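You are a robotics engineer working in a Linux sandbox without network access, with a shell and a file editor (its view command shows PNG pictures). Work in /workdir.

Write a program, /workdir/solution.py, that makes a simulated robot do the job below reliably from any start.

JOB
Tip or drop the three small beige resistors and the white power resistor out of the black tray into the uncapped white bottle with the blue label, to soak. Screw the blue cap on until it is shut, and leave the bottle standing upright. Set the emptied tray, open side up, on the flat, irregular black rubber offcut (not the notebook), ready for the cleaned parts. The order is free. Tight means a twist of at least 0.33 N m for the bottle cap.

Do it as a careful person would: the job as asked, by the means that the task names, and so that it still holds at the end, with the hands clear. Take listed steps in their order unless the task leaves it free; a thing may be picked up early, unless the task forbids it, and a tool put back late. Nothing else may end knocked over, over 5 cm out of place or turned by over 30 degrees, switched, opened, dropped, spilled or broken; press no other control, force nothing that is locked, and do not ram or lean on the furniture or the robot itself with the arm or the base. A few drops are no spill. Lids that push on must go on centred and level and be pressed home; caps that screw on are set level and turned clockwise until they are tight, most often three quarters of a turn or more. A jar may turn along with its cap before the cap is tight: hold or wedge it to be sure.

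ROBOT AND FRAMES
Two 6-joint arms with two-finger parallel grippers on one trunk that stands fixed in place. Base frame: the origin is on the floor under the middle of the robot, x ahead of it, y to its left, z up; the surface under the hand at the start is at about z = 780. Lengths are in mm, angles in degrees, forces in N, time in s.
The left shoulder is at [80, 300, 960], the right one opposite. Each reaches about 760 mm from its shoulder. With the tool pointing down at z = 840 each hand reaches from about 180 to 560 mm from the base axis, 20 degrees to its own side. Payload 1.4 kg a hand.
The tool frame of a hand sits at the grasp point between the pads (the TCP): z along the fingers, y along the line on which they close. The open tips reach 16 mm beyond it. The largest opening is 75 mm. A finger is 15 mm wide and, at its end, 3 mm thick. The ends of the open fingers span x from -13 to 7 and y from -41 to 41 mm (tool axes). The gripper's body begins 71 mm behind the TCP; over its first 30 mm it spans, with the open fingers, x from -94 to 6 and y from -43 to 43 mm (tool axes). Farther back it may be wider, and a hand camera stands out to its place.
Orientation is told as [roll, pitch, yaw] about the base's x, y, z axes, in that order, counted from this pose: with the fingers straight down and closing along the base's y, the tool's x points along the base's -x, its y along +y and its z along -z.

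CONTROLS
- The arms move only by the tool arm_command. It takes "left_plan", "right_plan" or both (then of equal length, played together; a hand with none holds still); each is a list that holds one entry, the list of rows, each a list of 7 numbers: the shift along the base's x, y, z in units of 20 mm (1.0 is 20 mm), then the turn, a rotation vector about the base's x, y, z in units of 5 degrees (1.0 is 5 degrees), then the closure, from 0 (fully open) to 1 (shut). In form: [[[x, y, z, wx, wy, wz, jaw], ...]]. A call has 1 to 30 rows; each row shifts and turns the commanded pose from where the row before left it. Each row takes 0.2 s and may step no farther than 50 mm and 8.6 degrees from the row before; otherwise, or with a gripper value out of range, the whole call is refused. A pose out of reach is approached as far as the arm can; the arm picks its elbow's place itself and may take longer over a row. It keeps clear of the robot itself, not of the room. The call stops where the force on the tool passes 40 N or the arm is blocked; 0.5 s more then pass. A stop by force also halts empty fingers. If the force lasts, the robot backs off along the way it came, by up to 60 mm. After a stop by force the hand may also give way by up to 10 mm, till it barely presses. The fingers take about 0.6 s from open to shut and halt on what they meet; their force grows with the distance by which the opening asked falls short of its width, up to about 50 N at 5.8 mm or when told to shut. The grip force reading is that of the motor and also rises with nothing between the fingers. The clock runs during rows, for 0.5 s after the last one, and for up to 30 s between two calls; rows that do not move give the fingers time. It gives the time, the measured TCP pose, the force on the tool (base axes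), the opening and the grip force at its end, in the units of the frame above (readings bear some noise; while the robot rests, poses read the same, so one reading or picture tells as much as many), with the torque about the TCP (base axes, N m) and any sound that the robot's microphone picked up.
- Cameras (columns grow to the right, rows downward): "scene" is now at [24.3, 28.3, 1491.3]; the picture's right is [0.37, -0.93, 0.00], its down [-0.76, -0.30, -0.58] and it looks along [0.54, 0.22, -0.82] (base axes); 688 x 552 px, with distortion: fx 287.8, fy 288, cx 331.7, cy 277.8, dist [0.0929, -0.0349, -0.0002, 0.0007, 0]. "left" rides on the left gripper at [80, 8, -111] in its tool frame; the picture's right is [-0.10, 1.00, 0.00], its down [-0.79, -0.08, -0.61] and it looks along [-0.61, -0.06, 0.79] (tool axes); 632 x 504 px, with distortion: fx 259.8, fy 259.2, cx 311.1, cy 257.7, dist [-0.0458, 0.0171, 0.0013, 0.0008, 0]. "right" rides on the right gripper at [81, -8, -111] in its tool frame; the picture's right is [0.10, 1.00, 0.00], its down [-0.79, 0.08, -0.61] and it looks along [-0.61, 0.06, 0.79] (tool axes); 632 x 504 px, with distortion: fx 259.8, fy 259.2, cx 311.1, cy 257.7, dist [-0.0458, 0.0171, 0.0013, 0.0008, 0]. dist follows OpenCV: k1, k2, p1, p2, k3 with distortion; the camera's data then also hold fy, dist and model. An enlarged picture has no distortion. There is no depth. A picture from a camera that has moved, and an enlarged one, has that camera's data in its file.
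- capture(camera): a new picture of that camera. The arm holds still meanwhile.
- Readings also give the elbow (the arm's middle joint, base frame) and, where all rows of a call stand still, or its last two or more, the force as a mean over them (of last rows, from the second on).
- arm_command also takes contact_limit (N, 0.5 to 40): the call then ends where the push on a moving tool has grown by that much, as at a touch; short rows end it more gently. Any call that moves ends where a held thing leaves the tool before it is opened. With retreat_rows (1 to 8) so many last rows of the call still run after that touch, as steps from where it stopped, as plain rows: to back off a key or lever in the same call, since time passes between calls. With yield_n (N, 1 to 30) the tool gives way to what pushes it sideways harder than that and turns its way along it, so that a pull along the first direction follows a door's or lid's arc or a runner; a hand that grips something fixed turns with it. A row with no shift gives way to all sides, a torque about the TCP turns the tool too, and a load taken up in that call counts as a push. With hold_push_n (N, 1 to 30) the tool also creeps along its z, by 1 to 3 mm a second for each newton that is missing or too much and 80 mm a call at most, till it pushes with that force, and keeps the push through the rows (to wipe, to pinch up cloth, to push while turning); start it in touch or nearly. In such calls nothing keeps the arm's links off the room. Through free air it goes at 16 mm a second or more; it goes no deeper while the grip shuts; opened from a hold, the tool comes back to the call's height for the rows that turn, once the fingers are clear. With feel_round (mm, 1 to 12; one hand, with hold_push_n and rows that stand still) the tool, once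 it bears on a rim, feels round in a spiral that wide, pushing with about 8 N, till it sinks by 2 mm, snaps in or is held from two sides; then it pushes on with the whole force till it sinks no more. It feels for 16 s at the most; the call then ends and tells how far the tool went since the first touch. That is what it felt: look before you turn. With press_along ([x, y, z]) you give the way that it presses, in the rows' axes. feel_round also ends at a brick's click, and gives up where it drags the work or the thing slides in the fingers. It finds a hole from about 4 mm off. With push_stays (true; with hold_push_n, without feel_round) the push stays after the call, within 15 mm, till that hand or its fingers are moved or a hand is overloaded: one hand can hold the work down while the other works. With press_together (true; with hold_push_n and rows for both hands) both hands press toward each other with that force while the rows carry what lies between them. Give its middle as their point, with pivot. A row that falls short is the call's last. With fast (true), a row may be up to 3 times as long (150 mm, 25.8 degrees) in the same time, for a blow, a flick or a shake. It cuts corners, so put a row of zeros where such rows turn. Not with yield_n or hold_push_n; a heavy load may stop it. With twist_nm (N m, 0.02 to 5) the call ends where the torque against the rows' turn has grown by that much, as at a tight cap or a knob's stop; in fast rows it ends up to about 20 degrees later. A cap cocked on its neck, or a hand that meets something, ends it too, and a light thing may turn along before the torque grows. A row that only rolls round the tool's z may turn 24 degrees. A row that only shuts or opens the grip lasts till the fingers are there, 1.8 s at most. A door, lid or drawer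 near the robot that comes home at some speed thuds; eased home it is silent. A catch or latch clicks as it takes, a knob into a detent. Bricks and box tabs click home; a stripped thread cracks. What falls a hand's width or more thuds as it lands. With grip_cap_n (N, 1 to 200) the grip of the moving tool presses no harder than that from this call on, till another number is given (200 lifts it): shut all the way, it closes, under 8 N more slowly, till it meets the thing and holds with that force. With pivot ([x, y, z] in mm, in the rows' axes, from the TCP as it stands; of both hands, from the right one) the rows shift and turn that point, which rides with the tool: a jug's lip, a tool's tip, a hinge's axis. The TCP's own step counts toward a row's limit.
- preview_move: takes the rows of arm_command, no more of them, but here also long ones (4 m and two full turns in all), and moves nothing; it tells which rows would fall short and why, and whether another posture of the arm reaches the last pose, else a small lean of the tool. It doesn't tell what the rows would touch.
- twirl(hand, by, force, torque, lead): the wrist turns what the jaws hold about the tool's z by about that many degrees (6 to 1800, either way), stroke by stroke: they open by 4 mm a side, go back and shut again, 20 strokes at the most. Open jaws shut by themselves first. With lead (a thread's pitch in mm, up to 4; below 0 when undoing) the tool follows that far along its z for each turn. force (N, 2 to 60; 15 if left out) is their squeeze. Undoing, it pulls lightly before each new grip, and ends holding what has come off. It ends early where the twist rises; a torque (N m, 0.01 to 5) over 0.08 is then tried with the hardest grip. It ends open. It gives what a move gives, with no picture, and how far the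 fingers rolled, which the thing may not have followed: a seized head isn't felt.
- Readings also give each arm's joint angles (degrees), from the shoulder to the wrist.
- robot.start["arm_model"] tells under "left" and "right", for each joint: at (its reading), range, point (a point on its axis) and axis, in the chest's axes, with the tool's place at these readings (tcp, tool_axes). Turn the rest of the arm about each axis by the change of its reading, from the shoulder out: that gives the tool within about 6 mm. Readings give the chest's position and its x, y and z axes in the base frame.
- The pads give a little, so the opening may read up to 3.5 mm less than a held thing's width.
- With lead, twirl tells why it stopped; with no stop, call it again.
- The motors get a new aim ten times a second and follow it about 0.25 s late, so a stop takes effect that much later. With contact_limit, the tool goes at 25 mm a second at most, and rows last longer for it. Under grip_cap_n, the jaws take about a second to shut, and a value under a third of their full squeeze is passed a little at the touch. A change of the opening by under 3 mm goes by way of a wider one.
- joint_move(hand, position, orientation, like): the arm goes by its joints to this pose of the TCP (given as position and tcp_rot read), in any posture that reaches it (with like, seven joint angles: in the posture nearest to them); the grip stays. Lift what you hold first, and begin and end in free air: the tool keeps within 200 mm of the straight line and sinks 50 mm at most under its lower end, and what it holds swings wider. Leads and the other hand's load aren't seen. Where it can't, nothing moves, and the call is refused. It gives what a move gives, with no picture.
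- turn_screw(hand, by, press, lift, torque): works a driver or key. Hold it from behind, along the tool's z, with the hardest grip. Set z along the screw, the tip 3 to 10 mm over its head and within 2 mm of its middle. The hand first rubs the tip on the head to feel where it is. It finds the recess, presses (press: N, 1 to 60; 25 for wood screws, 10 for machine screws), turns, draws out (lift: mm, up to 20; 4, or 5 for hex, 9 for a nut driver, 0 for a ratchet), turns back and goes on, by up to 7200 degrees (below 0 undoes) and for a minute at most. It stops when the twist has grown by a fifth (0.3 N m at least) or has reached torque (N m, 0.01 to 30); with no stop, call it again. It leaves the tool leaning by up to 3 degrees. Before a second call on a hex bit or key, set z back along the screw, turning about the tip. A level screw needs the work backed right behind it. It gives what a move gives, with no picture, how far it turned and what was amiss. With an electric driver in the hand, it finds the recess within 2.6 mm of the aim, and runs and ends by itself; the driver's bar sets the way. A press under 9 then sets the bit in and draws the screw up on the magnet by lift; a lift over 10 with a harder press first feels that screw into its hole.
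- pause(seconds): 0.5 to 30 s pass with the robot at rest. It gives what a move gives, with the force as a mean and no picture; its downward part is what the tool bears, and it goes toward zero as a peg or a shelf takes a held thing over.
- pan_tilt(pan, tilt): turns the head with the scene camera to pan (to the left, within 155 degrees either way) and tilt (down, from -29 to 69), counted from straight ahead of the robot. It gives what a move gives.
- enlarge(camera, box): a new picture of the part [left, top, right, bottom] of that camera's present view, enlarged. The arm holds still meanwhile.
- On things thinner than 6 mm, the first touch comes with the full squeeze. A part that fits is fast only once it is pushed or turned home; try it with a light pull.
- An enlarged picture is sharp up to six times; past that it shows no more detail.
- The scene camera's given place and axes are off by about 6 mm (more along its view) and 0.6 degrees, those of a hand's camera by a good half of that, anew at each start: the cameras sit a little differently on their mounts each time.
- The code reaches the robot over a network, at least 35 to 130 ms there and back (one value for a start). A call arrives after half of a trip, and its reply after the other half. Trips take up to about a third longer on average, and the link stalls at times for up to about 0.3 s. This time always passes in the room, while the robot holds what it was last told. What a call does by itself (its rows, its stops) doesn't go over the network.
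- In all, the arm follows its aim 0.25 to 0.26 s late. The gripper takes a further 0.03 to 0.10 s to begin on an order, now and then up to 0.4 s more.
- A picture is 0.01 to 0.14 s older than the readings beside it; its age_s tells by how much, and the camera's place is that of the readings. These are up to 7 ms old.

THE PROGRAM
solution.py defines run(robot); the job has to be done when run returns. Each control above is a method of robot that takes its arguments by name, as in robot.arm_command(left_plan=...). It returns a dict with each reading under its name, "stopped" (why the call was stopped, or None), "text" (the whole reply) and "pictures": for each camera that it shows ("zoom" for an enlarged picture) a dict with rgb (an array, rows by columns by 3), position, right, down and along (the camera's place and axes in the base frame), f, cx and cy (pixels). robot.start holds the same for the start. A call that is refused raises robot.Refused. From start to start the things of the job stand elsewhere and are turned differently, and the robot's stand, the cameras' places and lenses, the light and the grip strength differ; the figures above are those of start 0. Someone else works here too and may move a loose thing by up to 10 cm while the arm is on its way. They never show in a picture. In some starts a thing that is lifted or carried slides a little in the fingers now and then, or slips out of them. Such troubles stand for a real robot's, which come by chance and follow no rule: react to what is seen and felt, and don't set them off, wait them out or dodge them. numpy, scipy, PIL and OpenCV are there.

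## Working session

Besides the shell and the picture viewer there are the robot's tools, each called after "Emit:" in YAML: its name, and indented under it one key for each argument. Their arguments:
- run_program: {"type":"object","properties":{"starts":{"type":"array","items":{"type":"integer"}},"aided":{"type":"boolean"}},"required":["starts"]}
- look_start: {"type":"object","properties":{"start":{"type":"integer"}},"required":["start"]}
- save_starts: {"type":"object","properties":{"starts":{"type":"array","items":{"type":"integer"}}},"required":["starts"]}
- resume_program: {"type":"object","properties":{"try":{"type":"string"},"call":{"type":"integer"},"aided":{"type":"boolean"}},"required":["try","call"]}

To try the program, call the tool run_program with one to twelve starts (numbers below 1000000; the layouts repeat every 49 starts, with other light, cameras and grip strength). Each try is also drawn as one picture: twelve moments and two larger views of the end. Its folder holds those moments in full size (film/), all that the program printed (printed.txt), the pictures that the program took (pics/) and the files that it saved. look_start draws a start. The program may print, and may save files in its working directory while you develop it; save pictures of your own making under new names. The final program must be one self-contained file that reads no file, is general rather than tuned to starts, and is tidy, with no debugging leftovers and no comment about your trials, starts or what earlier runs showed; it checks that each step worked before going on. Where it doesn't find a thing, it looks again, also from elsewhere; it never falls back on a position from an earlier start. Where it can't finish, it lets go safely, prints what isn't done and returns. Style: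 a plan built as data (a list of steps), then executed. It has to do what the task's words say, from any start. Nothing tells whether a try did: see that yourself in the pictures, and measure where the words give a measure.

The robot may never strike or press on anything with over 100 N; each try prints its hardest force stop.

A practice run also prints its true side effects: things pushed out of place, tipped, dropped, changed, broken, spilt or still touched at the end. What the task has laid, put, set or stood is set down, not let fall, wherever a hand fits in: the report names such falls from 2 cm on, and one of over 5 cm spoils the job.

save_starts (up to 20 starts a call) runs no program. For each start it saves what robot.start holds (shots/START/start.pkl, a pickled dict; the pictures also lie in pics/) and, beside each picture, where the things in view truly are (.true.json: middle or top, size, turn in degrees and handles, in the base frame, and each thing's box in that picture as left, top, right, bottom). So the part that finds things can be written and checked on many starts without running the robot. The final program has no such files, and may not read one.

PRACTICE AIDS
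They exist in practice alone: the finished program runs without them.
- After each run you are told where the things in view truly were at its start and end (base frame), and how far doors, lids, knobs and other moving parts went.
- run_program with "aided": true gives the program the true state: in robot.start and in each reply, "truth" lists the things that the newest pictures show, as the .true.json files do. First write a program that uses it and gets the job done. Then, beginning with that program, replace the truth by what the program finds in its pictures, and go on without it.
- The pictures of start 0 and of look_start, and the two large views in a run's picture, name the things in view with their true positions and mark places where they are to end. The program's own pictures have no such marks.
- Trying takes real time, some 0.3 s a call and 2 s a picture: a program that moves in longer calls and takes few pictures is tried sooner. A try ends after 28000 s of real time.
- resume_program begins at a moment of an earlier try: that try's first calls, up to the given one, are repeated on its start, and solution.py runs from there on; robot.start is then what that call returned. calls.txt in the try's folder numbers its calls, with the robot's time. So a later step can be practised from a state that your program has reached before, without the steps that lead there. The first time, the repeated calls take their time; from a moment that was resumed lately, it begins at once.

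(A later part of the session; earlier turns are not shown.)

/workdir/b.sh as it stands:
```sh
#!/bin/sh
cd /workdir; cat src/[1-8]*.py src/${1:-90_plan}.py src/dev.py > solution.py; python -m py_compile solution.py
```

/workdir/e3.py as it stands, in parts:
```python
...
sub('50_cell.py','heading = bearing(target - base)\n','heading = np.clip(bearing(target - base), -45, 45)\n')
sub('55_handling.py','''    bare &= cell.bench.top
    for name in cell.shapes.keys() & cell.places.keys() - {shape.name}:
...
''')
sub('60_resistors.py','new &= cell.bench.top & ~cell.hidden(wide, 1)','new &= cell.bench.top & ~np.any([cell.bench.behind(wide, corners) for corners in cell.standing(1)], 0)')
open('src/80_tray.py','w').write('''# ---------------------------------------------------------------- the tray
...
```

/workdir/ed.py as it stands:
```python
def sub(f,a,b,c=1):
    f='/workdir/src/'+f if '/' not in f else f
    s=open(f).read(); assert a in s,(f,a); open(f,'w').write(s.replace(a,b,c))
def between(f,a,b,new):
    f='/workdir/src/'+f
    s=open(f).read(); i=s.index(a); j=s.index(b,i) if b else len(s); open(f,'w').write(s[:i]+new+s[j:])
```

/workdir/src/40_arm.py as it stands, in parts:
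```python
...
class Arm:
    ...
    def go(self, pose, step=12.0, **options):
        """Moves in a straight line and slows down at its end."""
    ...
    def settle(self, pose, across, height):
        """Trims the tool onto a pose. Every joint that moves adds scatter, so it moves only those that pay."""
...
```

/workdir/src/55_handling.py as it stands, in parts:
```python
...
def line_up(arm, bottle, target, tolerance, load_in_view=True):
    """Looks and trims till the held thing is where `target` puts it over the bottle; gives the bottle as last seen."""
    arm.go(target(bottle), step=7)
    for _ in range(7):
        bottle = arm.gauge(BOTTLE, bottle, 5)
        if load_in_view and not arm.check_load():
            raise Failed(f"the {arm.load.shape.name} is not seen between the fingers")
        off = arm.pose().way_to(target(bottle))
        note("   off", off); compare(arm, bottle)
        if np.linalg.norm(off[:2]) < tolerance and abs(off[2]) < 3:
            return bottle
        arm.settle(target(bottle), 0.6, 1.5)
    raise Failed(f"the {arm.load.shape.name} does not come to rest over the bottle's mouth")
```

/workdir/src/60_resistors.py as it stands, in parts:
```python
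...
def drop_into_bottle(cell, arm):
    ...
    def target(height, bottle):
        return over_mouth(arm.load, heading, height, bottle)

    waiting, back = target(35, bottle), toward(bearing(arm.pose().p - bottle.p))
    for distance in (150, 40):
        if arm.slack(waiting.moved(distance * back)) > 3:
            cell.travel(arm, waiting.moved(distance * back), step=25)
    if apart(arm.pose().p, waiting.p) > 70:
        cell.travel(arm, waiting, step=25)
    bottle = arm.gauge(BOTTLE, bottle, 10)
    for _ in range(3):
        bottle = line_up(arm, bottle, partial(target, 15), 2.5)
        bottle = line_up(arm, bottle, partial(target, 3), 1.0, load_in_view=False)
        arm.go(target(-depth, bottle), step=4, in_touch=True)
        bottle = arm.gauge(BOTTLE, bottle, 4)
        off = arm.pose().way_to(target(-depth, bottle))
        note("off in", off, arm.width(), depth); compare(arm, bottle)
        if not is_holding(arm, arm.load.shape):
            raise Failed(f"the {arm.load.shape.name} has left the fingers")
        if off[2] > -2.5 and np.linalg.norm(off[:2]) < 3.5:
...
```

View /workdir/v/a.png

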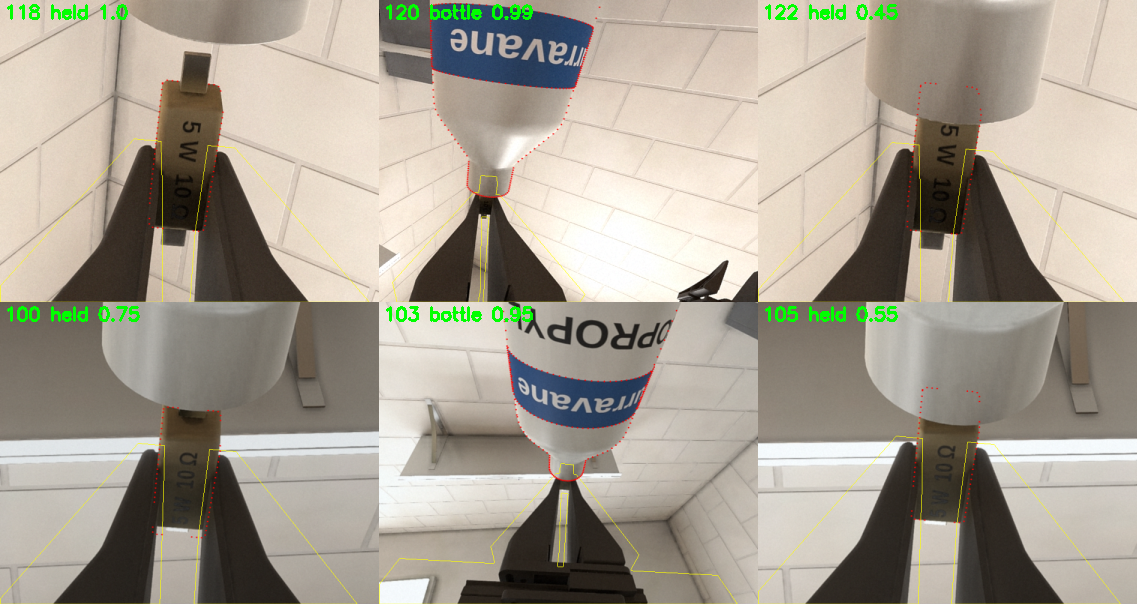

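```bash
cd /workdir && python - <<'E'
from ed import *
sub('55_handling.py','''    arm.go(target(bottle), step=7)
''','''    arm.go(target(bottle), step=7)
    arm.settle(target(bottle), 2.5, 2.5)
''')
sub('60_resistors.py','partial(target, 15)','partial(target, 21)')
E
./b.sh; cat src/10_geometry.py src/20_bench.py
```

```text
import copy
from collections import namedtuple
from functools import partial
from itertools import islice, product

import cv2
import numpy as np
from scipy.optimize import least_squares
from scipy.spatial.transform import Rotation

BENCH_Z = 780.0
UP = np.array([0.0, 0.0, 1.0])
SIDE = {"left": 1.0, "right": -1.0}
PLATE_MIDDLE, PLATE_HALF = np.array([53.0, 0.0, 834.0]), np.array([123.0, 438.0, 18.0])  # it carries both arms


class Failed(Exception):
    """A step did not work; the message tells what was seen or felt."""


# ---------------------------------------------------------------- geometry

def unit(v):
    v = np.asarray(v, float)
    return v / np.maximum(np.linalg.norm(v, axis=-1, keepdims=True), 1e-9)


def turn(rotvec):
    return Rotation.from_rotvec(np.asarray(rotvec, float), degrees=True).as_matrix()


def about(axis, degrees):
    return turn(np.multiply.outer(degrees, np.eye(3)[axis]))


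def turn_between(a, b):
    return Rotation.from_matrix(b @ np.swapaxes(a, -1, -2)).as_rotvec(degrees=True)


def bearing(v):
    return float(np.degrees(np.arctan2(v[1], v[0])))


def toward(degrees):
    return about(2, degrees)[..., 0]


def wrap(degrees, period=360.0):
    return (degrees + period / 2) % period - period / 2


def angle_between(a, b):
    return float(np.degrees(np.arccos(np.clip(unit(a) @ unit(b), -1, 1))))


def apart(a, b):
    """Distance along the bench."""
    return np.linalg.norm(np.asarray(a)[..., :2] - np.asarray(b)[..., :2], axis=-1)


class Pose:
    """A place p and axes R (as columns); poses chain with @."""

    def __init__(self, p, R=None):
        self.p = np.array(p, float)
        self.R = np.eye(3) if R is None else R

    def __matmul__(self, other):
        return Pose(self.p + self.R @ other.p, self.R @ other.R)

    def inverse(self):
        return Pose(-self.p @ self.R, self.R.T)

    def at(self, points):
        return self.p + np.asarray(points, float) @ self.R.T

    def local(self, points):
        return (np.asarray(points, float) - self.p) @ self.R

    def moved(self, shift, rotvec=(0, 0, 0)):
        return Pose(self.p + shift, turn(rotvec) @ self.R)

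    def raised(self, height):
        return Pose(self.p + height * UP, self.R)

    def way_to(self, other):
        return np.r_[other.p - self.p, turn_between(self.R, other.R)]

    def part_way(self, other, share):
        way = share * self.way_to(other)
        return self.moved(way[:3], way[3:])

    @property
    def yaw(self):
        return bearing(self.R[:, 0])


TOOL_DOWN = np.diag([-1.0, 1.0, -1.0])


def tool(heading, lean=0.0):
    """Tool axes with the jaws closing across the heading and the fingers raised toward it by lean."""
    return about(2, heading) @ about(1, -lean) @ TOOL_DOWN


# ---------------------------------------------------------------- arm kinematics

JOINT_RANGE = np.array([[-148, 173], [-88, 118], [22, 175], [-88, 88], [2, 178], [-118, 118]], float)
UPPER_ARM, FOREARM, WRIST_LINK = 264.0, np.array([245.0, 0.0, 60.0]), 74.0
WRIST_TO_TCP = np.array([44.0, 0.0, 166.3])
Links = namedtuple("Links", "shoulder elbow pitch wrist p R")


def arm_base(hand):
    return np.array([60.0, 300.0 * SIDE[hand], 960.0])


def links_at(hand, q):
    """Places of the joints and the pose of the tool for one or many sets of six joint angles."""
    q, side = np.asarray(q, float), SIDE[hand]
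    swing = about(2, -side * q[..., 0])
    shoulder = arm_base(hand) + 20.0 * swing[..., 0]
    upper = swing @ about(1, q[..., 1])
    elbow = shoulder + UPPER_ARM * upper[..., 2]
    fore = upper @ about(1, q[..., 2] - 90)
    pitch = elbow + fore @ FOREARM
    link = fore @ about(1, q[..., 3])
    wrist = pitch + WRIST_LINK * link[..., 0]
    R = link @ about(2, side * (q[..., 4] - 90)) @ about(1, 90) @ about(2, -side * q[..., 5])
    return Links(shoulder, elbow, pitch, wrist, wrist + R @ WRIST_TO_TCP, R)


def pose_at(hand, q):
    return Pose(*links_at(hand, q)[-2:])


def joints_for(hand, pose):
    """Joint angles for a pose of the tool; beyond the arm's length the elbow comes out straight."""
    R, side, fore = pose.R, SIDE[hand], np.linalg.norm(FOREARM)
    wrist = pose.at(-WRIST_TO_TCP) - arm_base(hand)
    swing = np.arctan2(wrist[1], wrist[0])
    out = np.array([np.cos(swing), np.sin(swing), 0.0])
    yaw = np.arcsin(np.clip(R[:, 2] @ [-out[1], out[0], 0.0], -1, 1))
    dip = np.arctan2(-R[2, 2], R[:, 2] @ out)
    far, high = wrist @ out - 20.0 - WRIST_LINK * np.cos(dip), wrist[2] + WRIST_LINK * np.sin(dip)
    bend = np.arccos(np.clip((far ** 2 + high ** 2 - UPPER_ARM ** 2 - fore ** 2) / (2 * UPPER_ARM * fore), -1, 1))
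    lift = np.arctan2(far, high) - np.arctan2(fore * np.sin(bend), UPPER_ARM + fore * np.cos(bend))
    elbow = bend + np.arctan2(FOREARM[2], FOREARM[0])
    under = -np.sin(dip) * out - np.cos(dip) * UP
    roll = np.arctan2(under @ R[:, 1], under @ R[:, 0])
    return np.degrees([-side * swing, lift, elbow, dip - lift - elbow + np.pi / 2, np.pi / 2 + side * yaw, side * roll])


def joint_slack(q):
    return float(min((q - JOINT_RANGE[:, 0]).min(), (JOINT_RANGE[:, 1] - q).min()))


class ArmErrors:
    """How an arm's true pose differs from its reading, learnt from poses measured with its camera."""

    # Joint zeros, shift and tilt of the base, shift and tilt of the tool, sag of three joints.
    SPREAD = np.array([1, 1, 1, 4, 4, 4] + [15] * 3 + [0.6] * 2 + [3] * 3 + [0.4] * 2 + [0.3] * 3)
    USUAL = np.array([0] * 16 + [0.3] * 3)

    def __init__(self, hand):
        self.hand = hand
        self.values = self.USUAL.copy()
        self.samples = []
        self.rest = np.zeros(6)

    def joint_errors(self, q, values):
        links = links_at(self.hand, q)
        elbow, pitch, wrist = (apart(at, arm_base(self.hand)) for at in links[1:4])
        levers = np.stack([wrist / 400, (wrist - elbow) / 250, (wrist - pitch) / WRIST_LINK], -1)
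        errors = np.zeros_like(q) + values[:6]
        errors[..., 1:4] += values[16:] * levers
        return errors

    @staticmethod
    def ends(values):
        middle, tilt = np.array([450.0, 0.0, BENCH_Z]), turn([*values[9:11], 0])
        return Pose(middle - tilt @ middle + values[6:9], tilt), Pose(values[11:14], turn([*values[14:16], 0]))

    def modelled(self, q, values):
        links = links_at(self.hand, q + self.joint_errors(q, values))
        base, tip = self.ends(values)
        return base.at(links.p + links.R @ tip.p), base.R @ links.R @ tip.R

    def local_rest(self, q):
        """What the model left unexplained at the latest sample; it fades with the change of posture."""
        if not self.samples:
            return self.rest
        return self.rest * np.exp(-np.sum(((q - self.samples[-1][0]) / [40, 40, 60, 60, 40, 150]) ** 2))

    def true(self, reading):
        q = joints_for(self.hand, reading)
        rest = self.local_rest(q)
        return Pose(*self.modelled(q, self.values)).moved(rest[:3], rest[3:])

    def joints(self, pose, rounds=2):
        """The joint readings at which the tool truly has this pose."""
        base, tip = self.ends(self.values)
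        rest, errors = np.zeros(6), self.values[:6]
        for left in range(rounds, -1, -1):
            q = joints_for(self.hand, base.inverse() @ pose.moved(-rest[:3], -rest[3:]) @ tip.inverse()) - errors
            if left:
                rest, errors = self.local_rest(q), self.joint_errors(q, self.values)
        return q

    def learn(self, reading, pose):
        self.samples = self.samples[-39:] + [(joints_for(self.hand, reading), pose.p, pose.R)]
        q, p, R = (np.array(column) for column in zip(*self.samples))

        def misfit(u):
            place, axes = self.modelled(q, self.USUAL + u * self.SPREAD)
            return np.r_[(place - p).ravel() / 1.2, turn_between(R, axes).ravel() / 0.3, u]

        fit = least_squares(misfit, (self.values - self.USUAL) / self.SPREAD, max_nfev=4)
        self.values = self.USUAL + fit.x * self.SPREAD
        self.rest = Pose(*self.modelled(q[-1], self.values)).way_to(pose)


# ---------------------------------------------------------------- pictures

def blur(image, sigma):
    return cv2.GaussianBlur(image.astype(np.float32), (0, 0), sigma)


def disc(radius):
    return cv2.getStructuringElement(cv2.MORPH_ELLIPSE, (2 * radius + 1,) * 2)


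def morph(mask, how, radius):
    return cv2.morphologyEx(mask.astype(np.uint8), how, disc(radius)).astype(bool)


def blobs(mask, least, most=np.inf):
    """The [row, column] cells of each connected part whose area is within the limits."""
    count, labels, stats, _ = cv2.connectedComponentsWithStats(mask.astype(np.uint8))
    return [np.argwhere(labels == k) for k in range(1, count) if least <= stats[k, cv2.CC_STAT_AREA] <= most]


def hull_mask(shape, points):
    """The filled convex hull of [column, row] points."""
    mask = np.zeros(shape[:2], np.uint8)
    cv2.fillConvexPoly(mask, cv2.convexHull(np.rint(np.clip(points, -9999, 9999)).astype(np.int32)), 1)
    return mask.astype(bool)


def pick(image, pixels):
    pixels = np.asarray(pixels, np.float32)
    return cv2.remap(image, pixels[..., 0], pixels[..., 1], cv2.INTER_LINEAR)


def level_grid(low, shape, z, step=1.0):
    x, y = np.meshgrid(low[0] + step * np.arange(shape[0]), low[1] + step * np.arange(shape[1]), indexing="ij")
    return np.stack([x, y, np.full(x.shape, float(z))], -1)


def behind_plate(eye, points):
    faces = [(PLATE_MIDDLE + side * PLATE_HALF - eye) / (points - eye + 1e-9) for side in (-1, 1)]
    return np.minimum(*faces).max(-1).clip(0) < np.maximum(*faces).min(-1).clip(None, 1)


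class View:
    """A picture with its camera. `covered` marks where fingers or other things are in the way."""

    def __init__(self, picture):
        self.rgb = np.ascontiguousarray(picture["rgb"])
        axes = np.array([picture["right"], picture["down"], picture["along"]], float).T
        self.pose = Pose(picture["position"], Rotation.from_matrix(axes).as_matrix())
        self.focal = np.array([picture["f"], picture.get("fy", picture["f"])], float)
        self.centre = np.array([picture["cx"], picture["cy"]], float)
        self.dist = np.array(picture.get("dist", np.zeros(5)), float)
        self.size = np.array(self.rgb.shape[1::-1])
        self.covered = np.zeros(self.rgb.shape[:2], np.uint8)

    def placed(self, pose):
        other = copy.copy(self)
        other.pose = pose
        return other

    def cover(self, points):
        """Marks what a convex thing hides."""
        self.covered = self.covered | hull_mask(self.rgb.shape, self.project(points))

    def project(self, points):
        c = self.pose.local(points)
        depth = np.maximum(c[..., 2], 1.0)
        x, y = c[..., 0] / depth, c[..., 1] / depth
        k1, k2, p1, p2, k3 = self.dist
        r2 = np.minimum(x * x + y * y, 2.6)
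        gain = 1 + r2 * (k1 + r2 * (k2 + r2 * k3))
        bent = np.stack([x * gain + 2 * p1 * x * y + p2 * (r2 + 2 * x * x),
                         y * gain + p1 * (r2 + 2 * y * y) + 2 * p2 * x * y], -1)
        return bent * self.focal + self.centre

    def rays(self, pixels):
        pixels = np.asarray(pixels, float)
        flat = ((pixels - self.centre) / self.focal).reshape(-1, 1, 2)
        xy = cv2.undistortPoints(flat, np.eye(3), self.dist).reshape(pixels.shape)
        return unit(np.concatenate([xy, np.ones_like(xy[..., :1])], -1) @ self.pose.R.T)

    def on_level(self, pixels, z):
        rays = self.rays(pixels)
        return self.pose.p + rays * ((z - self.pose.p[2]) / np.minimum(rays[..., 2:], -0.02))

    def sees(self, points):
        points = np.asarray(points, float)
        pixels = self.project(points)
        inside = (self.pose.local(points)[..., 2] > 20) & ((pixels >= 2) & (pixels <= self.size - 3)).all(-1)
        at = np.clip(pixels, 0, self.size - 1).astype(int)
        return inside & (self.covered[at[..., 1], at[..., 0]] == 0) & ~behind_plate(self.pose.p, points)

    def sample(self, points, image=None):
        return pick(self.rgb if image is None else image, self.project(points))

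    def pixels_per_mm(self, point):
        return self.focal[0] / max(self.pose.local(point)[2], 20.0)


# ---------------------------------------------------------------- the bench as a map

def wood_colour(rgb, valid):
    """The wood is the lightest of the large warm surfaces; the floor is darker."""
    colours = rgb[valid].astype(np.float32)[::7]
    warm = colours[(colours[:, 0] > 120) & (colours[:, 0] > 1.12 * colours[:, 2])]
    if len(warm) < 50:
        return np.float32([235, 195, 160])
    return np.median(warm[warm[:, 1] > 0.82 * np.percentile(warm[:, 1], 93)], 0)


def wood_mask(rgb, valid):
    off = np.log((blur(rgb, 1.0) + 4) / (wood_colour(rgb, valid) + 4))
    return valid & (off[..., 1] > -0.45) & (abs(np.diff(off, axis=-1)) < [0.13, 0.11]).all(-1)


def dark_mask(rgb, valid):
    return valid & (rgb.max(-1) < 0.42 * wood_colour(rgb, valid).max())


def grain_of(rgb, wood, smooth):
    """The wood's grain at even contrast, and where it is known."""
    known = morph(wood, cv2.MORPH_ERODE, 3).astype(np.float32)

    def mean(image, sigma):
        return blur(image, sigma) / (blur(known, sigma) + 1e-4)

    tone = np.log(rgb[..., 1:].sum(-1, dtype=np.float32) + 8) * known
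    detail = (mean(tone, smooth) - mean(tone, 4.0)) * known
    detail = (detail - mean(detail, 4.0)) * known
    return np.clip(detail / (mean(abs(detail), 12.0) + 1e-3), -3, 3) * known, known


def slide_jacobian(view, points):
    """How the spots seen at these bench points slide when the camera shifts and turns."""
    rays = points - view.pose.p
    motion = np.concatenate([np.broadcast_to(np.eye(3), (len(rays), 3, 3)),
                             np.radians(np.cross(np.eye(3), rays[:, None])).transpose(0, 2, 1)], 2)
    return motion[:, :2] - (rays[:, :2] / rays[:, 2:])[..., None] * motion[:, 2:]


class Bench:
    """The bench from above, a cell per mm. Its grain tells where a hand's camera truly is."""

    LOW, SHAPE = np.array([0, -850]), (950, 1550)

    def __init__(self, views):
        self.wood = np.zeros(self.SHAPE, bool)
        self.rgb = np.zeros((*self.SHAPE, 3), np.uint8)
        total, count = np.zeros((2, *self.SHAPE), np.float32)
        for view in views:
            corners = view.on_level(view.size * [[0, 0], [1, 0], [0, 1], [1, 1]], BENCH_Z)
            first, last = self.cells(corners.min(0)), self.cells(corners.max(0))
            if (last - first).min() < 20:
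                continue
            part = np.s_[first[0]:last[0], first[1]:last[1]]
            grid = level_grid(self.LOW + first, last - first, BENCH_Z)
            rgb, valid = view.sample(grid), view.sees(grid)
            wood = wood_mask(rgb, valid)
            grain, known = grain_of(rgb, wood, 1.0)
            self.wood[part][valid] = wood[valid]
            self.rgb[part][valid] = rgb[valid]
            total[part] += grain
            count[part] += known
        light = self.rgb[..., 1] > 0.8 * wood_colour(self.rgb, self.wood)[1]
        bare = blobs(morph(self.wood & light, cv2.MORPH_OPEN, 4), 20000)
        if not bare:
            raise Failed("no bench top is in view")
        self.top = hull_mask(self.SHAPE, max(bare, key=len)[:, ::-1])
        self.near_top = morph(self.top, cv2.MORPH_DILATE, 30)
        self.grain, self.known = self.top * total / np.maximum(count, 1), self.top * np.minimum(count, 1)

    def cells(self, points):
        return np.clip(np.rint(np.asarray(points)[..., :2] - self.LOW), 0, np.array(self.SHAPE) - 1).astype(int)

    def read(self, layer, points):
        at = self.cells(points)
        return layer[at[..., 0], at[..., 1]]

    def patch(self, points):
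        """The cells within the convex hull of these points."""
        return hull_mask(self.SHAPE, (np.asarray(points)[:, :2] - self.LOW)[:, ::-1])

    def behind(self, view, points):
        """The cells that a convex thing hides from a camera."""
        return self.patch(view.on_level(view.project(points), BENCH_Z))

    def specks(self):
        """How each cell's colour differs from that of its surroundings."""
        return np.log((blur(self.rgb, 1.0) + 12) / (cv2.medianBlur(self.rgb, 45) + np.float32(12)))

    def window(self, layer, low, shape):
        at = np.asarray(low[:2]) - self.LOW
        return cv2.warpAffine(layer, np.float32([[1, 0, -at[1]], [0, 1, -at[0]]]), (shape[1], shape[0]))

    @staticmethod
    def grain_in(view, grid):
        rays = grid - view.pose.p
        far = np.linalg.norm(rays, axis=-1)
        valid = view.sees(grid) & (far < 520) & (-rays[..., 2] > 0.33 * far)
        rgb = view.sample(grid, cv2.GaussianBlur(view.rgb, (0, 0), 0.6))
        return grain_of(rgb, wood_mask(rgb, valid), 0.8)

    def rough_fix(self, view, grid, reach):
        """Seeks patches of grain in the map and takes the camera pose that most of them agree on."""
        half = 24
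        grain, known = self.grain_in(view, grid)
        mapped = self.window(self.grain, grid[0, 0] - reach, np.array(grid.shape[:2]) + 2 * reach)
        spots, scores = [], []
        for i in range(half, grid.shape[0] - half, 30):
            for j in range(half, grid.shape[1] - half, 30):
                patch = np.s_[i - half:i + half, j - half:j + half]
                if known[patch].mean() > 0.5:
                    around = mapped[i - half:i + half + 2 * reach, j - half:j + half + 2 * reach]
                    score = cv2.matchTemplate(around, grain[patch], cv2.TM_CCORR) / max((grain[patch] ** 2).sum(), 500)
                    if score.max() > 0.25:
                        spots.append(grid[i, j])
                        scores.append(score)
        if len(spots) < 6:
            return None
        peaks = np.array([np.unravel_index(score.argmax(), score.shape) for score in scores]) - reach
        slides = slide_jacobian(view, np.array(spots))
        draws = np.random.default_rng(0).integers(len(spots), size=(1500, 4))
        a, b = slides[draws].reshape(-1, 8, 6), peaks[draws].reshape(-1, 8, 1)
        prior = np.diag(np.repeat([8.0, 2.0], 3) ** -2)
        guesses = np.linalg.solve(a.transpose(0, 2, 1) @ a + prior, a.transpose(0, 2, 1) @ b)[..., 0]
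        at = np.clip(np.rint(np.einsum("nij,gj->gni", slides, guesses)).astype(int) + reach, 0, 2 * reach)
        lenient = np.array([cv2.dilate(score, disc(1)) for score in scores]).clip(0) ** 2
        best = guesses[lenient[np.arange(len(spots)), at[..., 0], at[..., 1]].sum(1).argmax()]
        return view.placed(view.pose.moved(best[:3], best[3:]))

    def fine_fix(self, view, grid):
        """Lays all the grain in view onto the map; gives the view so placed and how well it matches."""
        mapped, has = (self.window(layer, grid[0, 0], grid.shape) for layer in (self.grain, self.known))
        layers = np.dstack([mapped, *np.gradient(mapped), has])
        for _ in range(4):
            grain, known = self.grain_in(view, grid)
            at = 2 * np.argwhere((known * has)[::2, ::2] > 0)
            if len(at) < 2000:
                return view, 0.0
            at = at[::len(at) // 15000 + 1]
            seen, slides = grain[at[:, 0], at[:, 1]], slide_jacobian(view, grid[at[:, 0], at[:, 1]])
            change = np.zeros(6)
            for _ in range(8):
                got = pick(layers, (at + slides @ change)[None, :, ::-1])[0]
                slope = np.einsum("ni,nij->nj", got[:, 1:3], slides) * (got[:, 3:] > 0.99)
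                change += 1.4 * np.linalg.solve(slope.T @ slope + np.eye(6), slope.T @ (seen - got[:, 0]))
            view = view.placed(view.pose.moved(change[:3], change[3:]))
            if abs(slides @ change).max() < 1.0:
                break
        return view, float(seen @ got[:, 0] / (np.linalg.norm(seen) * np.linalg.norm(got[:, 0]) + 1e-6))

    def fix(self, view, reach, swings):
        """The view at its true pose, or None where its grain isn't found in the map."""
        ahead = view.pose.R @ unit([0, -0.35, 1])
        middle = view.pose.p + ahead * min(300, (BENCH_Z - view.pose.p[2]) / min(ahead[2], -0.1))
        grid = level_grid(np.rint(middle) - 230, (460, 460), BENCH_Z)
        for swing in swings:
            rough = self.rough_fix(view.placed(view.pose.moved(0, swing)), grid, reach)
            if rough is not None:
                fine, match = self.fine_fix(rough, grid)
                note("   match", round(match, 2), swing)
                if match > 0.4:
                    return fine
        return None
```

```bash
cd /workdir && cat src/30_shapes.py src/35_finding.py
```

```text
# ---------------------------------------------------------------- shapes and their outlines

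Edges = namedtuple("Edges", "points tangents inward colour")
Fit = namedtuple("Fit", "pose support")
Thing = namedtuple("Thing", "shape pose")
DARK, BRIGHT, BLUE, ANY = (-0.58, -0.58, -0.58), (0.58, 0.58, 0.58), (-1.0, 0.0, 0.8), (0.0, 0.0, 0.0)


def ring(radius, z, count=72):
    return toward(np.arange(count) * 360 / count) * radius + z * UP


def rounded_box(half_x, half_y, z, corner):
    arc = ring(corner, z, 12) @ about(2, 15).T
    return arc + np.sign(arc) * [half_x - 0.966 * corner, half_y - 0.966 * corner, 0]


def flatten(points, corners, eye):
    """The points as an eye that looks at a solid sees them, in mm at the solid's distance."""
    rays = unit(corners - eye)
    one_end = rays[(rays @ rays.mean(0)).argmin()]
    sight = unit(one_end + rays[(rays @ one_end).argmin()])
    right = unit(np.cross(sight, [0.3, 0.2, 0.9]))
    seen = (points - eye) @ np.array([right, np.cross(sight, right), sight]).T
    return (seen[:, :2] / seen[:, 2:] * np.linalg.norm(corners.mean(0) - eye)).astype(np.float32)


def loop_edges(loop, image, middle, spacing, colour):
    """Samples along a closed run of corners, evenly spaced in its image."""
    sides, lengths = np.roll(loop, -1, 0) - loop, np.linalg.norm(np.roll(image, -1, 0) - image, axis=1)
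    at = np.interp(np.arange(0.01, lengths.sum() - 0.01, spacing), np.r_[0, np.cumsum(lengths)], np.arange(len(loop) + 1))
    side = at.astype(int)
    points = loop[side] + sides[side] * (at - side)[:, None]
    return Edges(points, unit(sides[side]), unit(middle - points), np.tile(colour, (len(at), 1)))


def silhouette(corners, eye, spacing, colour):
    """The outline of a convex solid as an eye sees it."""
    loop = corners[cv2.convexHull(flatten(corners, corners, eye), returnPoints=False)[:, 0]]
    middle = corners.mean(0)
    return loop_edges(loop, unit(loop - eye) * np.linalg.norm(middle - eye), middle, spacing, colour)


def circle_edges(radius, z, count, colour, inward=None):
    points = ring(radius, z, count)
    outward = unit(points * [1, 1, 0])
    inward = -outward if inward is None else np.tile(inward, (count, 1))
    return Edges(points, np.cross(UP, outward), inward, np.tile(colour, (count, 1)))


def within(points, corners, eye, margin=0.0):
    """Which points lie inside the outline of a convex solid, as the eye sees them."""
    hull = cv2.convexHull(flatten(corners, corners, eye))
    return np.array([cv2.pointPolygonTest(hull, at, True) > -margin for at in flatten(points, corners, eye).tolist()])


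def only(edges, chosen):
    return Edges(*(column[chosen] for column in edges))


def joined(parts):
    return Edges(*(np.vstack(columns) for columns in zip(*parts)))


class Solid:
    """A convex thing; its origin is the middle of its foot unless told otherwise."""

    def __init__(self, name, corners, spacing, colour, least_support, is_round=False):
        self.name, self.corners, self.spacing, self.colour = name, np.vstack(corners), spacing, colour
        self.least_support, self.is_round = least_support, is_round

    def edges(self, eye):
        return silhouette(self.corners, eye, self.spacing, self.colour)


class Resistor(Solid):
    """A square ceramic body along x with a flat tab at each end; the origin is its middle."""

    def __init__(self, name, body, side, length):
        self.body, self.side, self.length = body, side, length
        ends = [rounded_box(side / 2 - inset, side / 2 - inset, sign * (body / 2 - 0.7 + inset), 0.8 - inset)
                for sign in (-1, 1) for inset in (0.1, 0.6)]
        super().__init__(name, [end[:, [2, 0, 1]] for end in ends], 0.8, ANY, 0.6)
        self.top = Solid(name, [rounded_box(*(np.array([body, side, side]) / 2 - 0.2), 0.6)], 0.8, ANY, 0.88)

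    def edges(self, eye):
        edges = super().edges(eye)
        on_end = abs(edges.points[:, 0]) > self.body / 2 - 0.7
        return only(edges, ~(on_end & (abs(edges.points[:, 1:]).min(1) < 2.0)))


class Tray(Solid):
    """Long along x. The inner edge of its rim shows even where it lies on something black."""

    def __init__(self):
        profile = [(1.25, 0.0), (0.0, 2.25), (0.0, 15.0), (1.0, TRAY_HEIGHT)]
        super().__init__("tray", [rounded_box(*(TRAY_HALF - inset), z, 5.65 - inset) for inset, z in profile], 2.5, ANY, 0.65)
        self.rim = silhouette(rounded_box(*(TRAY_HALF - 2.6), TRAY_HEIGHT - 0.4, 3.0), 1e4 * UP, 4.0, DARK)

    def edges(self, eye):
        return joined([super().edges(eye), self.rim])


class Offcut(Solid):
    """A flat sheet, long along x."""

    OUTLINE = [(112.9, -0.5), (99.9, 43.3), (71.6, 56.0), (-16.4, 51.0), (-112.9, 53.8),
               (-110.4, 15.3), (-70.6, -25.0), (-18.4, -56.0), (94.1, -34.8)]

    def __init__(self):
        super().__init__("offcut", [[x, y, OFFCUT_HEIGHT] for x, y in self.OUTLINE], 4.0, DARK, 0.55)

    def edges(self, eye):
        return loop_edges(self.corners, self.corners, self.corners.mean(0), self.spacing, self.colour)


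class Bottle:
    name, least_support, is_round = "bottle", 0.5, True
    RADIUS, HEIGHT, NECK, MOUTH, BAND = 30.9, 145.0, 12.55, 11.2, (72.6, 90.35)
    PROFILE = [(27.25, 0.0), (30.6, 3.0), (30.6, 100.6), (30.15, 104.8), (28.7, 107.9), (NECK, 128.6)]

    def __init__(self, capped=False):
        self.capped = capped
        self.body = np.vstack([ring(radius, z) for radius, z in self.PROFILE])
        self.neck = np.vstack([ring(self.NECK, z) for z in (self.PROFILE[-1][1], self.HEIGHT)])
        self.band = np.vstack([ring(self.RADIUS, z) for z in self.BAND])
        self.corners = np.vstack([self.body, self.neck])

    def edges(self, eye):
        body, neck = silhouette(self.body, eye, 2.5, ANY), silhouette(self.neck, eye, 1.2, ANY)
        sides = silhouette(self.band, eye, 0.7, BLUE)
        parts = [only(body, ~within(body.points, self.neck, eye, 4.0 if self.capped else 1.0)),
                 only(sides, abs(sides.tangents[:, 2]) > 0.9)]
        for z, inward in zip(self.BAND, (UP, -UP)):
            band = circle_edges(self.RADIUS, z, 90, BLUE, inward)
            facing = (unit(eye - band.points) * unit(band.points * [1, 1, 0])).sum(1)
            parts.append(only(band, facing > 0.15))
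        if not self.capped:
            parts.append(only(neck, ~within(neck.points, self.body, eye, 0.5)))
            if eye[2] > self.HEIGHT + 40:
                parts.append(circle_edges(self.MOUTH, self.HEIGHT, 60, DARK))
        return joined(parts)

    def gap(self, points):
        """How far points (in the bottle's frame) are from its surface, counting a cap on its neck."""
        radii, heights = np.array(self.PROFILE + [(CAP_RADIUS, 131.0), (CAP_RADIUS, self.HEIGHT + 3)]).T
        z = np.linspace(0, heights[-1], 38)
        out = np.linalg.norm(points[..., :2], axis=-1, keepdims=True) - np.interp(z, heights, radii)
        return np.hypot(out.clip(0), points[..., 2:] - z).min(-1)


CAP_RADIUS, CAP_HEIGHT = 15.35, 15.3
TRAY_HALF, TRAY_HEIGHT, TRAY_FLOOR, TRAY_WALL = np.array([75.0, 41.0]), 16.0, 4.0, 3.0
OFFCUT_HEIGHT, RESISTOR_TOP = 2.0, 7.0
BOTTLE, CAPPED_BOTTLE = Bottle(), Bottle(capped=True)
CAP = Solid("cap", [ring(CAP_RADIUS, 0), ring(CAP_RADIUS, CAP_HEIGHT - 0.2), ring(CAP_RADIUS - 0.2, CAP_HEIGHT)],
            1.0, BLUE, 0.65, is_round=True)
TRAY, OFFCUT = Tray(), Offcut()
SMALL_RESISTOR = Resistor("small resistor", 22.0, 9.0, 34.0)
POWER_RESISTOR = Resistor("power resistor", 48.0, 10.0, 64.0)


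def find_edges(view, image, edges, pose, reach):
    """Seeks each sample's edge across the outline; gives normals, found pixels and their strength."""
    pixels, ahead, inside = (view.project(pose.at(edges.points + 0.2 * way)) for way in (0, edges.tangents, edges.inward))
    along = unit(ahead - pixels)
    normals = along[:, ::-1] * [1, -1]
    normals *= np.where((normals * (inside - pixels)).sum(1, keepdims=True) < 0, -1, 1)
    span = max(reach * view.pixels_per_mm(pose.p), 2.5)
    steps = 0.5 * np.arange(-int(2 * span) - 2, int(2 * span) + 3)
    across = pixels[:, None] + steps[:, None] * normals[:, None]
    profile = np.mean([pick(image, across + aside * along[:, None]) for aside in (-2, 0, 2)], 0)
    rise, steps = profile[:, 4:] - profile[:, :-4], steps[2:-2]
    contrast = np.where(edges.colour.any(1)[:, None], np.einsum("nsc,nc->ns", rise, edges.colour),
                        np.linalg.norm(rise, axis=-1)).clip(0)
    peak = np.pad((contrast[:, 1:-1] >= contrast[:, 2:]) & (contrast[:, 1:-1] > contrast[:, :-2]), ((0, 0), (1, 1)))
    best = (peak * np.sqrt(contrast) * np.exp(-0.5 * (steps / span) ** 2)).argmax(1).clip(1, len(steps) - 2)
    before, at, after = (contrast[np.arange(len(best)), best + k] for k in (-1, 0, 1))
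    offset = steps[best] + 0.25 * np.clip((after - before) / np.maximum(2 * at - before - after, 1e-3), -2, 2)
    return normals, pixels + normals * offset[:, None], at * peak[np.arange(len(best)), best]


def fit_outline(view, shape, guess, spread, reach, first_shift=0.0, pivot=None):
    """Shifts and turns a shape, by about `spread`, till its outline lies on the picture's edges."""
    image, scale, spread = blur(view.rgb, 0.8), view.pixels_per_mm(guess.p), np.array(spread, float)
    state, support = first_shift / np.maximum(spread, 1e-6), 0.0
    hinge = Pose(guess.p if pivot is None else pivot)

    def posed(u):
        return hinge.moved(*np.split(u * spread, 2)) @ hinge.inverse() @ guess

    expected = view.sees(guess.at(shape.edges(guess.local(view.pose.p)).points)).mean()
    for span in np.geomspace(reach, 1.0, 6):
        pose = posed(state)
        whole = shape.edges(pose.local(view.pose.p))
        edges = only(whole, view.sees(pose.at(whole.points)))
        if len(edges.points) < max(12, 0.2 * len(whole.points)):
            return Fit(pose, 0.0)
        normals, found, strength = find_edges(view, image, edges, pose, span)
        trust = np.clip((strength - 4) / 20, 0, 1)

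        def miss(u):
            return ((view.project(posed(u).at(edges.points)) - found) * normals).sum(1)

        for tolerance in np.maximum(np.array([0.8, 0.4, 0.2]) * span * scale, 0.7):
            off = miss(state)
            slope = np.array([miss(state + 0.01 * step) - off for step in np.eye(6)]).T / 0.01
            weighted = slope.T * trust / (1 + (off / tolerance) ** 2) ** 2 / (4 + tolerance ** 2)
            state = state - np.linalg.solve(weighted @ slope + np.eye(6), weighted @ off + state)
        on_edge = (strength > 7) & (abs(miss(state)) < max(1.0, 0.45 * scale))
        support = on_edge.sum() / max(len(on_edge), 0.9 * expected * len(whole.points))
    fit_outline.last = edges, normals, found, strength, miss(state)  #DEV
    return Fit(posed(state), support - 0.01 * max(state[:3] @ state[:3] - 4, 0))


def best_fit(view, shape, guess, spread, pivot=None):
    """Fits a shape from the guess and, unless that fit is plainly right, from around it."""
    spread, draw = np.array(spread, float), np.random.default_rng(2)
    reach = min(spread[:3].max(), 0.25 * np.ptp(shape.corners, axis=0)[:2].min() + 1)
    best = Fit(guess, 0.0)
    for scatter, share in [(0, 1), (0, 0.4)] + [(0.4, 0.4), (0.9, 1)] * 6:
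        shift = scatter * draw.uniform(-1, 1, 6) * spread
        fit = fit_outline(view, shape, guess, spread, share * reach, shift, pivot)
        if fit.support > best.support + 0.03:
            best = fit
        if best.support > 0.88:
            break
    return best


def surroundings(shape, pose, margin):
    return pose.at(shape.corners + margin * unit(shape.corners - shape.corners.mean(0)))


# ---------------------------------------------------------------- where things may be in a picture

def blue_spots(view, height):
    """Middles of the blue spots of a cap's or a label's size, taken to be this high over the bench."""
    wood = wood_colour(view.rgb, view.covered == 0)
    red, green, blue = np.moveaxis(blur(view.rgb, 0.5) * [235, 200, 165] / wood, -1, 0)
    spots = []
    for cells in blobs((blue > 1.02 * red + 5) & (blue > green) & (view.covered == 0), 6):
        spot = view.on_level(cells.mean(0)[::-1], BENCH_Z + height)
        if 60 < len(cells) / view.pixels_per_mm(spot) ** 2 < 3000:
            spots.append(spot - height * UP)
    return spots


def cap_guesses(view):
    return [Pose(spot) for spot in blue_spots(view, CAP_HEIGHT / 2)]


def bottle_guesses(view):
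    return [Pose(spot + 0.85 * Bottle.RADIUS * toward(bearing(spot - view.pose.p)))
            for spot in blue_spots(view, np.mean(Bottle.BAND))]


def dark_guesses(view, shape, period, bench):
    """The places where something dark with this outline lies in lighter surroundings."""
    step, half, height = 3.0, 46, shape.corners[:, 2].mean()
    grid = level_grid(Bench.LOW, np.array(Bench.SHAPE) // 3, BENCH_Z + height, step)
    valid = view.sees(grid) & bench.read(bench.top, grid)
    layers = np.dstack([dark_mask(view.sample(grid), valid), valid]).astype(np.float32)

    def dark_share(part):
        dark, seen = np.moveaxis(cv2.filter2D(layers, -1, part / part.sum()), -1, 0)
        unseen = (0.7 - seen).clip(0)
        return (dark + unseen / 2) / (seen + unseen)

    yaws, scores = np.arange(0, period, 6), []
    for yaw in yaws:
        inside = hull_mask([2 * half + 1] * 2, (shape.corners @ about(2, yaw).T)[:, 1::-1] / step + half)
        rim = inside & ~morph(inside, cv2.MORPH_ERODE, 4)
        beyond = morph(inside, cv2.MORPH_DILATE, 4) & ~morph(inside, cv2.MORPH_DILATE, 1)
        scores.append(dark_share(rim) - dark_share(beyond))
    best = blur(np.max(scores, 0), 1.0)
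    peaks = blobs((best == cv2.dilate(best, disc(10))) & (best > 0.4), 1)
    cells = sorted((tuple(peak[0]) for peak in peaks), key=lambda cell: -best[cell])
    note('   dark', shape.name, [(grid[c][:2], round(float(best[c]), 2)) for c in cells[:4]])
    return [Pose(grid[cell] - height * UP, about(2, yaws[np.argmax([score[cell] for score in scores])]))
            for cell in cells[:5]]


def frame_guesses(view, near, half, height, step, reach):
    """Poses within reach of a point, best first, over which straight edges, however faint, make up a frame."""
    tone = np.log(blur(view.rgb, max(step / 2 * view.pixels_per_mm(near), 0.8)) + 12)
    half, cells = np.rint(np.asarray(half) / step).astype(int), int((reach + max(half)) / step) + 3
    grid, frames = level_grid([-cells * step] * 2, [2 * cells + 1] * 2, height, step), []
    for yaw in range(0, 180, 3):
        frame = Pose(near, about(2, yaw))
        seen = morph(view.sees(frame.at(grid)), cv2.MORPH_ERODE, 1)[..., None]
        score = -1.0 * (apart(grid, np.zeros(2)) > reach)
        for axis, slope in enumerate(np.gradient(view.sample(frame.at(grid), tone), axis=(0, 1))):
            short, whole = (np.roll([length, 1], axis).tolist() for length in (12, 2 * half[1 - axis] - 5))
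            edge = np.linalg.norm(cv2.blur(slope * seen, short), axis=-1).clip(0, 0.05)
            line = cv2.blur(cv2.dilate(edge, disc(1)), whole)
            score += np.roll(line, half[axis], axis) + np.roll(line, -half[axis], axis)
        best = np.unravel_index(blur(score, 1.0).argmax(), score.shape)
        frames.append((score[best], frame @ Pose(grid[best] * [1, 1, 0])))
    return [pose for _, pose in sorted(frames, key=lambda each: -each[0])[:2]]


def is_ceramic(view, kind, pose):
    """Whether the margin of a resistor's top, around its print, is evenly pale."""
    half = np.array([kind.body, kind.side]) / 2 - 1.4
    margin = silhouette(rounded_box(*half, kind.side / 2, 0.5), 1e4 * UP, 1.0, ANY).points
    colours = view.sample(pose.at(margin)[None], blur(view.rgb, 0.6))[0] / wood_colour(view.rgb, view.covered == 0)
    low, middle, high = np.percentile(colours, [15, 50, 85], axis=0)
    note("   ceramic", low, middle, high)
    return middle[2] > 0.85 * middle[0] and low[1] > max(0.6, 0.72 * high[1])


def resistor_near(view, spot, reach):
    """A resistor that lies within reach of a spot, or None."""
    for kind in (POWER_RESISTOR, SMALL_RESISTOR):
        half = np.array([kind.body, kind.side]) / 2
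        for guess in frame_guesses(view, spot + half[1] * UP, half, half[1], 0.5, reach):
            fit = best_fit(view, kind.top, guess, [2.5, 2.5, 0.5, 0.1, 0.1, 4])
            note("   stray", kind.name, fit)
            if fit.support > kind.top.least_support and is_ceramic(view, kind, fit.pose):
                return Thing(kind, fit.pose)
    return None


def resistors_in(view, tray):
    """The resistors that explain the light patches in the tray, longest first."""
    grid = tray.at(level_grid(-TRAY_HALF - 6, (2 * TRAY_HALF + 12).astype(int), TRAY_FLOOR + RESISTOR_TOP))
    light = blur(view.sample(grid).max(-1), 0.6) > 0.45 * wood_colour(view.rgb, view.covered == 0).max()
    light &= view.sees(grid) & (abs(tray.local(grid)[..., :2]) < TRAY_HALF - TRAY_WALL).all(-1)
    found, left = [], morph(light, cv2.MORPH_CLOSE, 1).astype(np.float32)
    for kind in (POWER_RESISTOR, SMALL_RESISTOR):
        half, yaws = np.array([kind.body, kind.side]) / 2, np.arange(0, 180, 10)
        around = [(abs(level_grid([-30, -30], [61, 61], 0) @ about(2, yaw))[..., :2] - half).max(-1) for yaw in yaws]
        inside, beside = [out < 0 for out in around], [(out > 1.5) & (out < 4) for out in around]
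        for _ in range(8):
            filled, spilt = (np.array([cv2.filter2D(left, -1, part / part.sum()) for part in parts])
                             for parts in (inside, beside))
            best = np.unravel_index((filled - 0.4 * spilt).argmax(), filled.shape)
            if filled[best] < 0.75:
                break
            guess = Pose(grid[best[1:]] + (half[1] - RESISTOR_TOP) * UP, about(2, tray.yaw + yaws[best[0]]))
            fit = best_fit(view, kind, guess, [3, 3, 0.3, 0.1, 0.1, 7])
            note("   resistor", kind.name, filled[best], fit)
            seen = fit.support > kind.least_support
            found += [Thing(kind, fit.pose)] * bool(seen)
            if not seen and kind is POWER_RESISTOR:
                break
            left[(abs((fit.pose if seen else guess).local(grid)[..., :2]) < half + 1.5).all(-1)] = 0
    return found


def guesses_for(shape, view, bench):
    if shape.is_round:
        guesses = cap_guesses(view) if shape is CAP else bottle_guesses(view)
    else:
        guesses = dark_guesses(view, shape, 180 if shape is TRAY else 360, bench)
    return [guess for guess in guesses if bench.read(bench.near_top, guess.p)]
```

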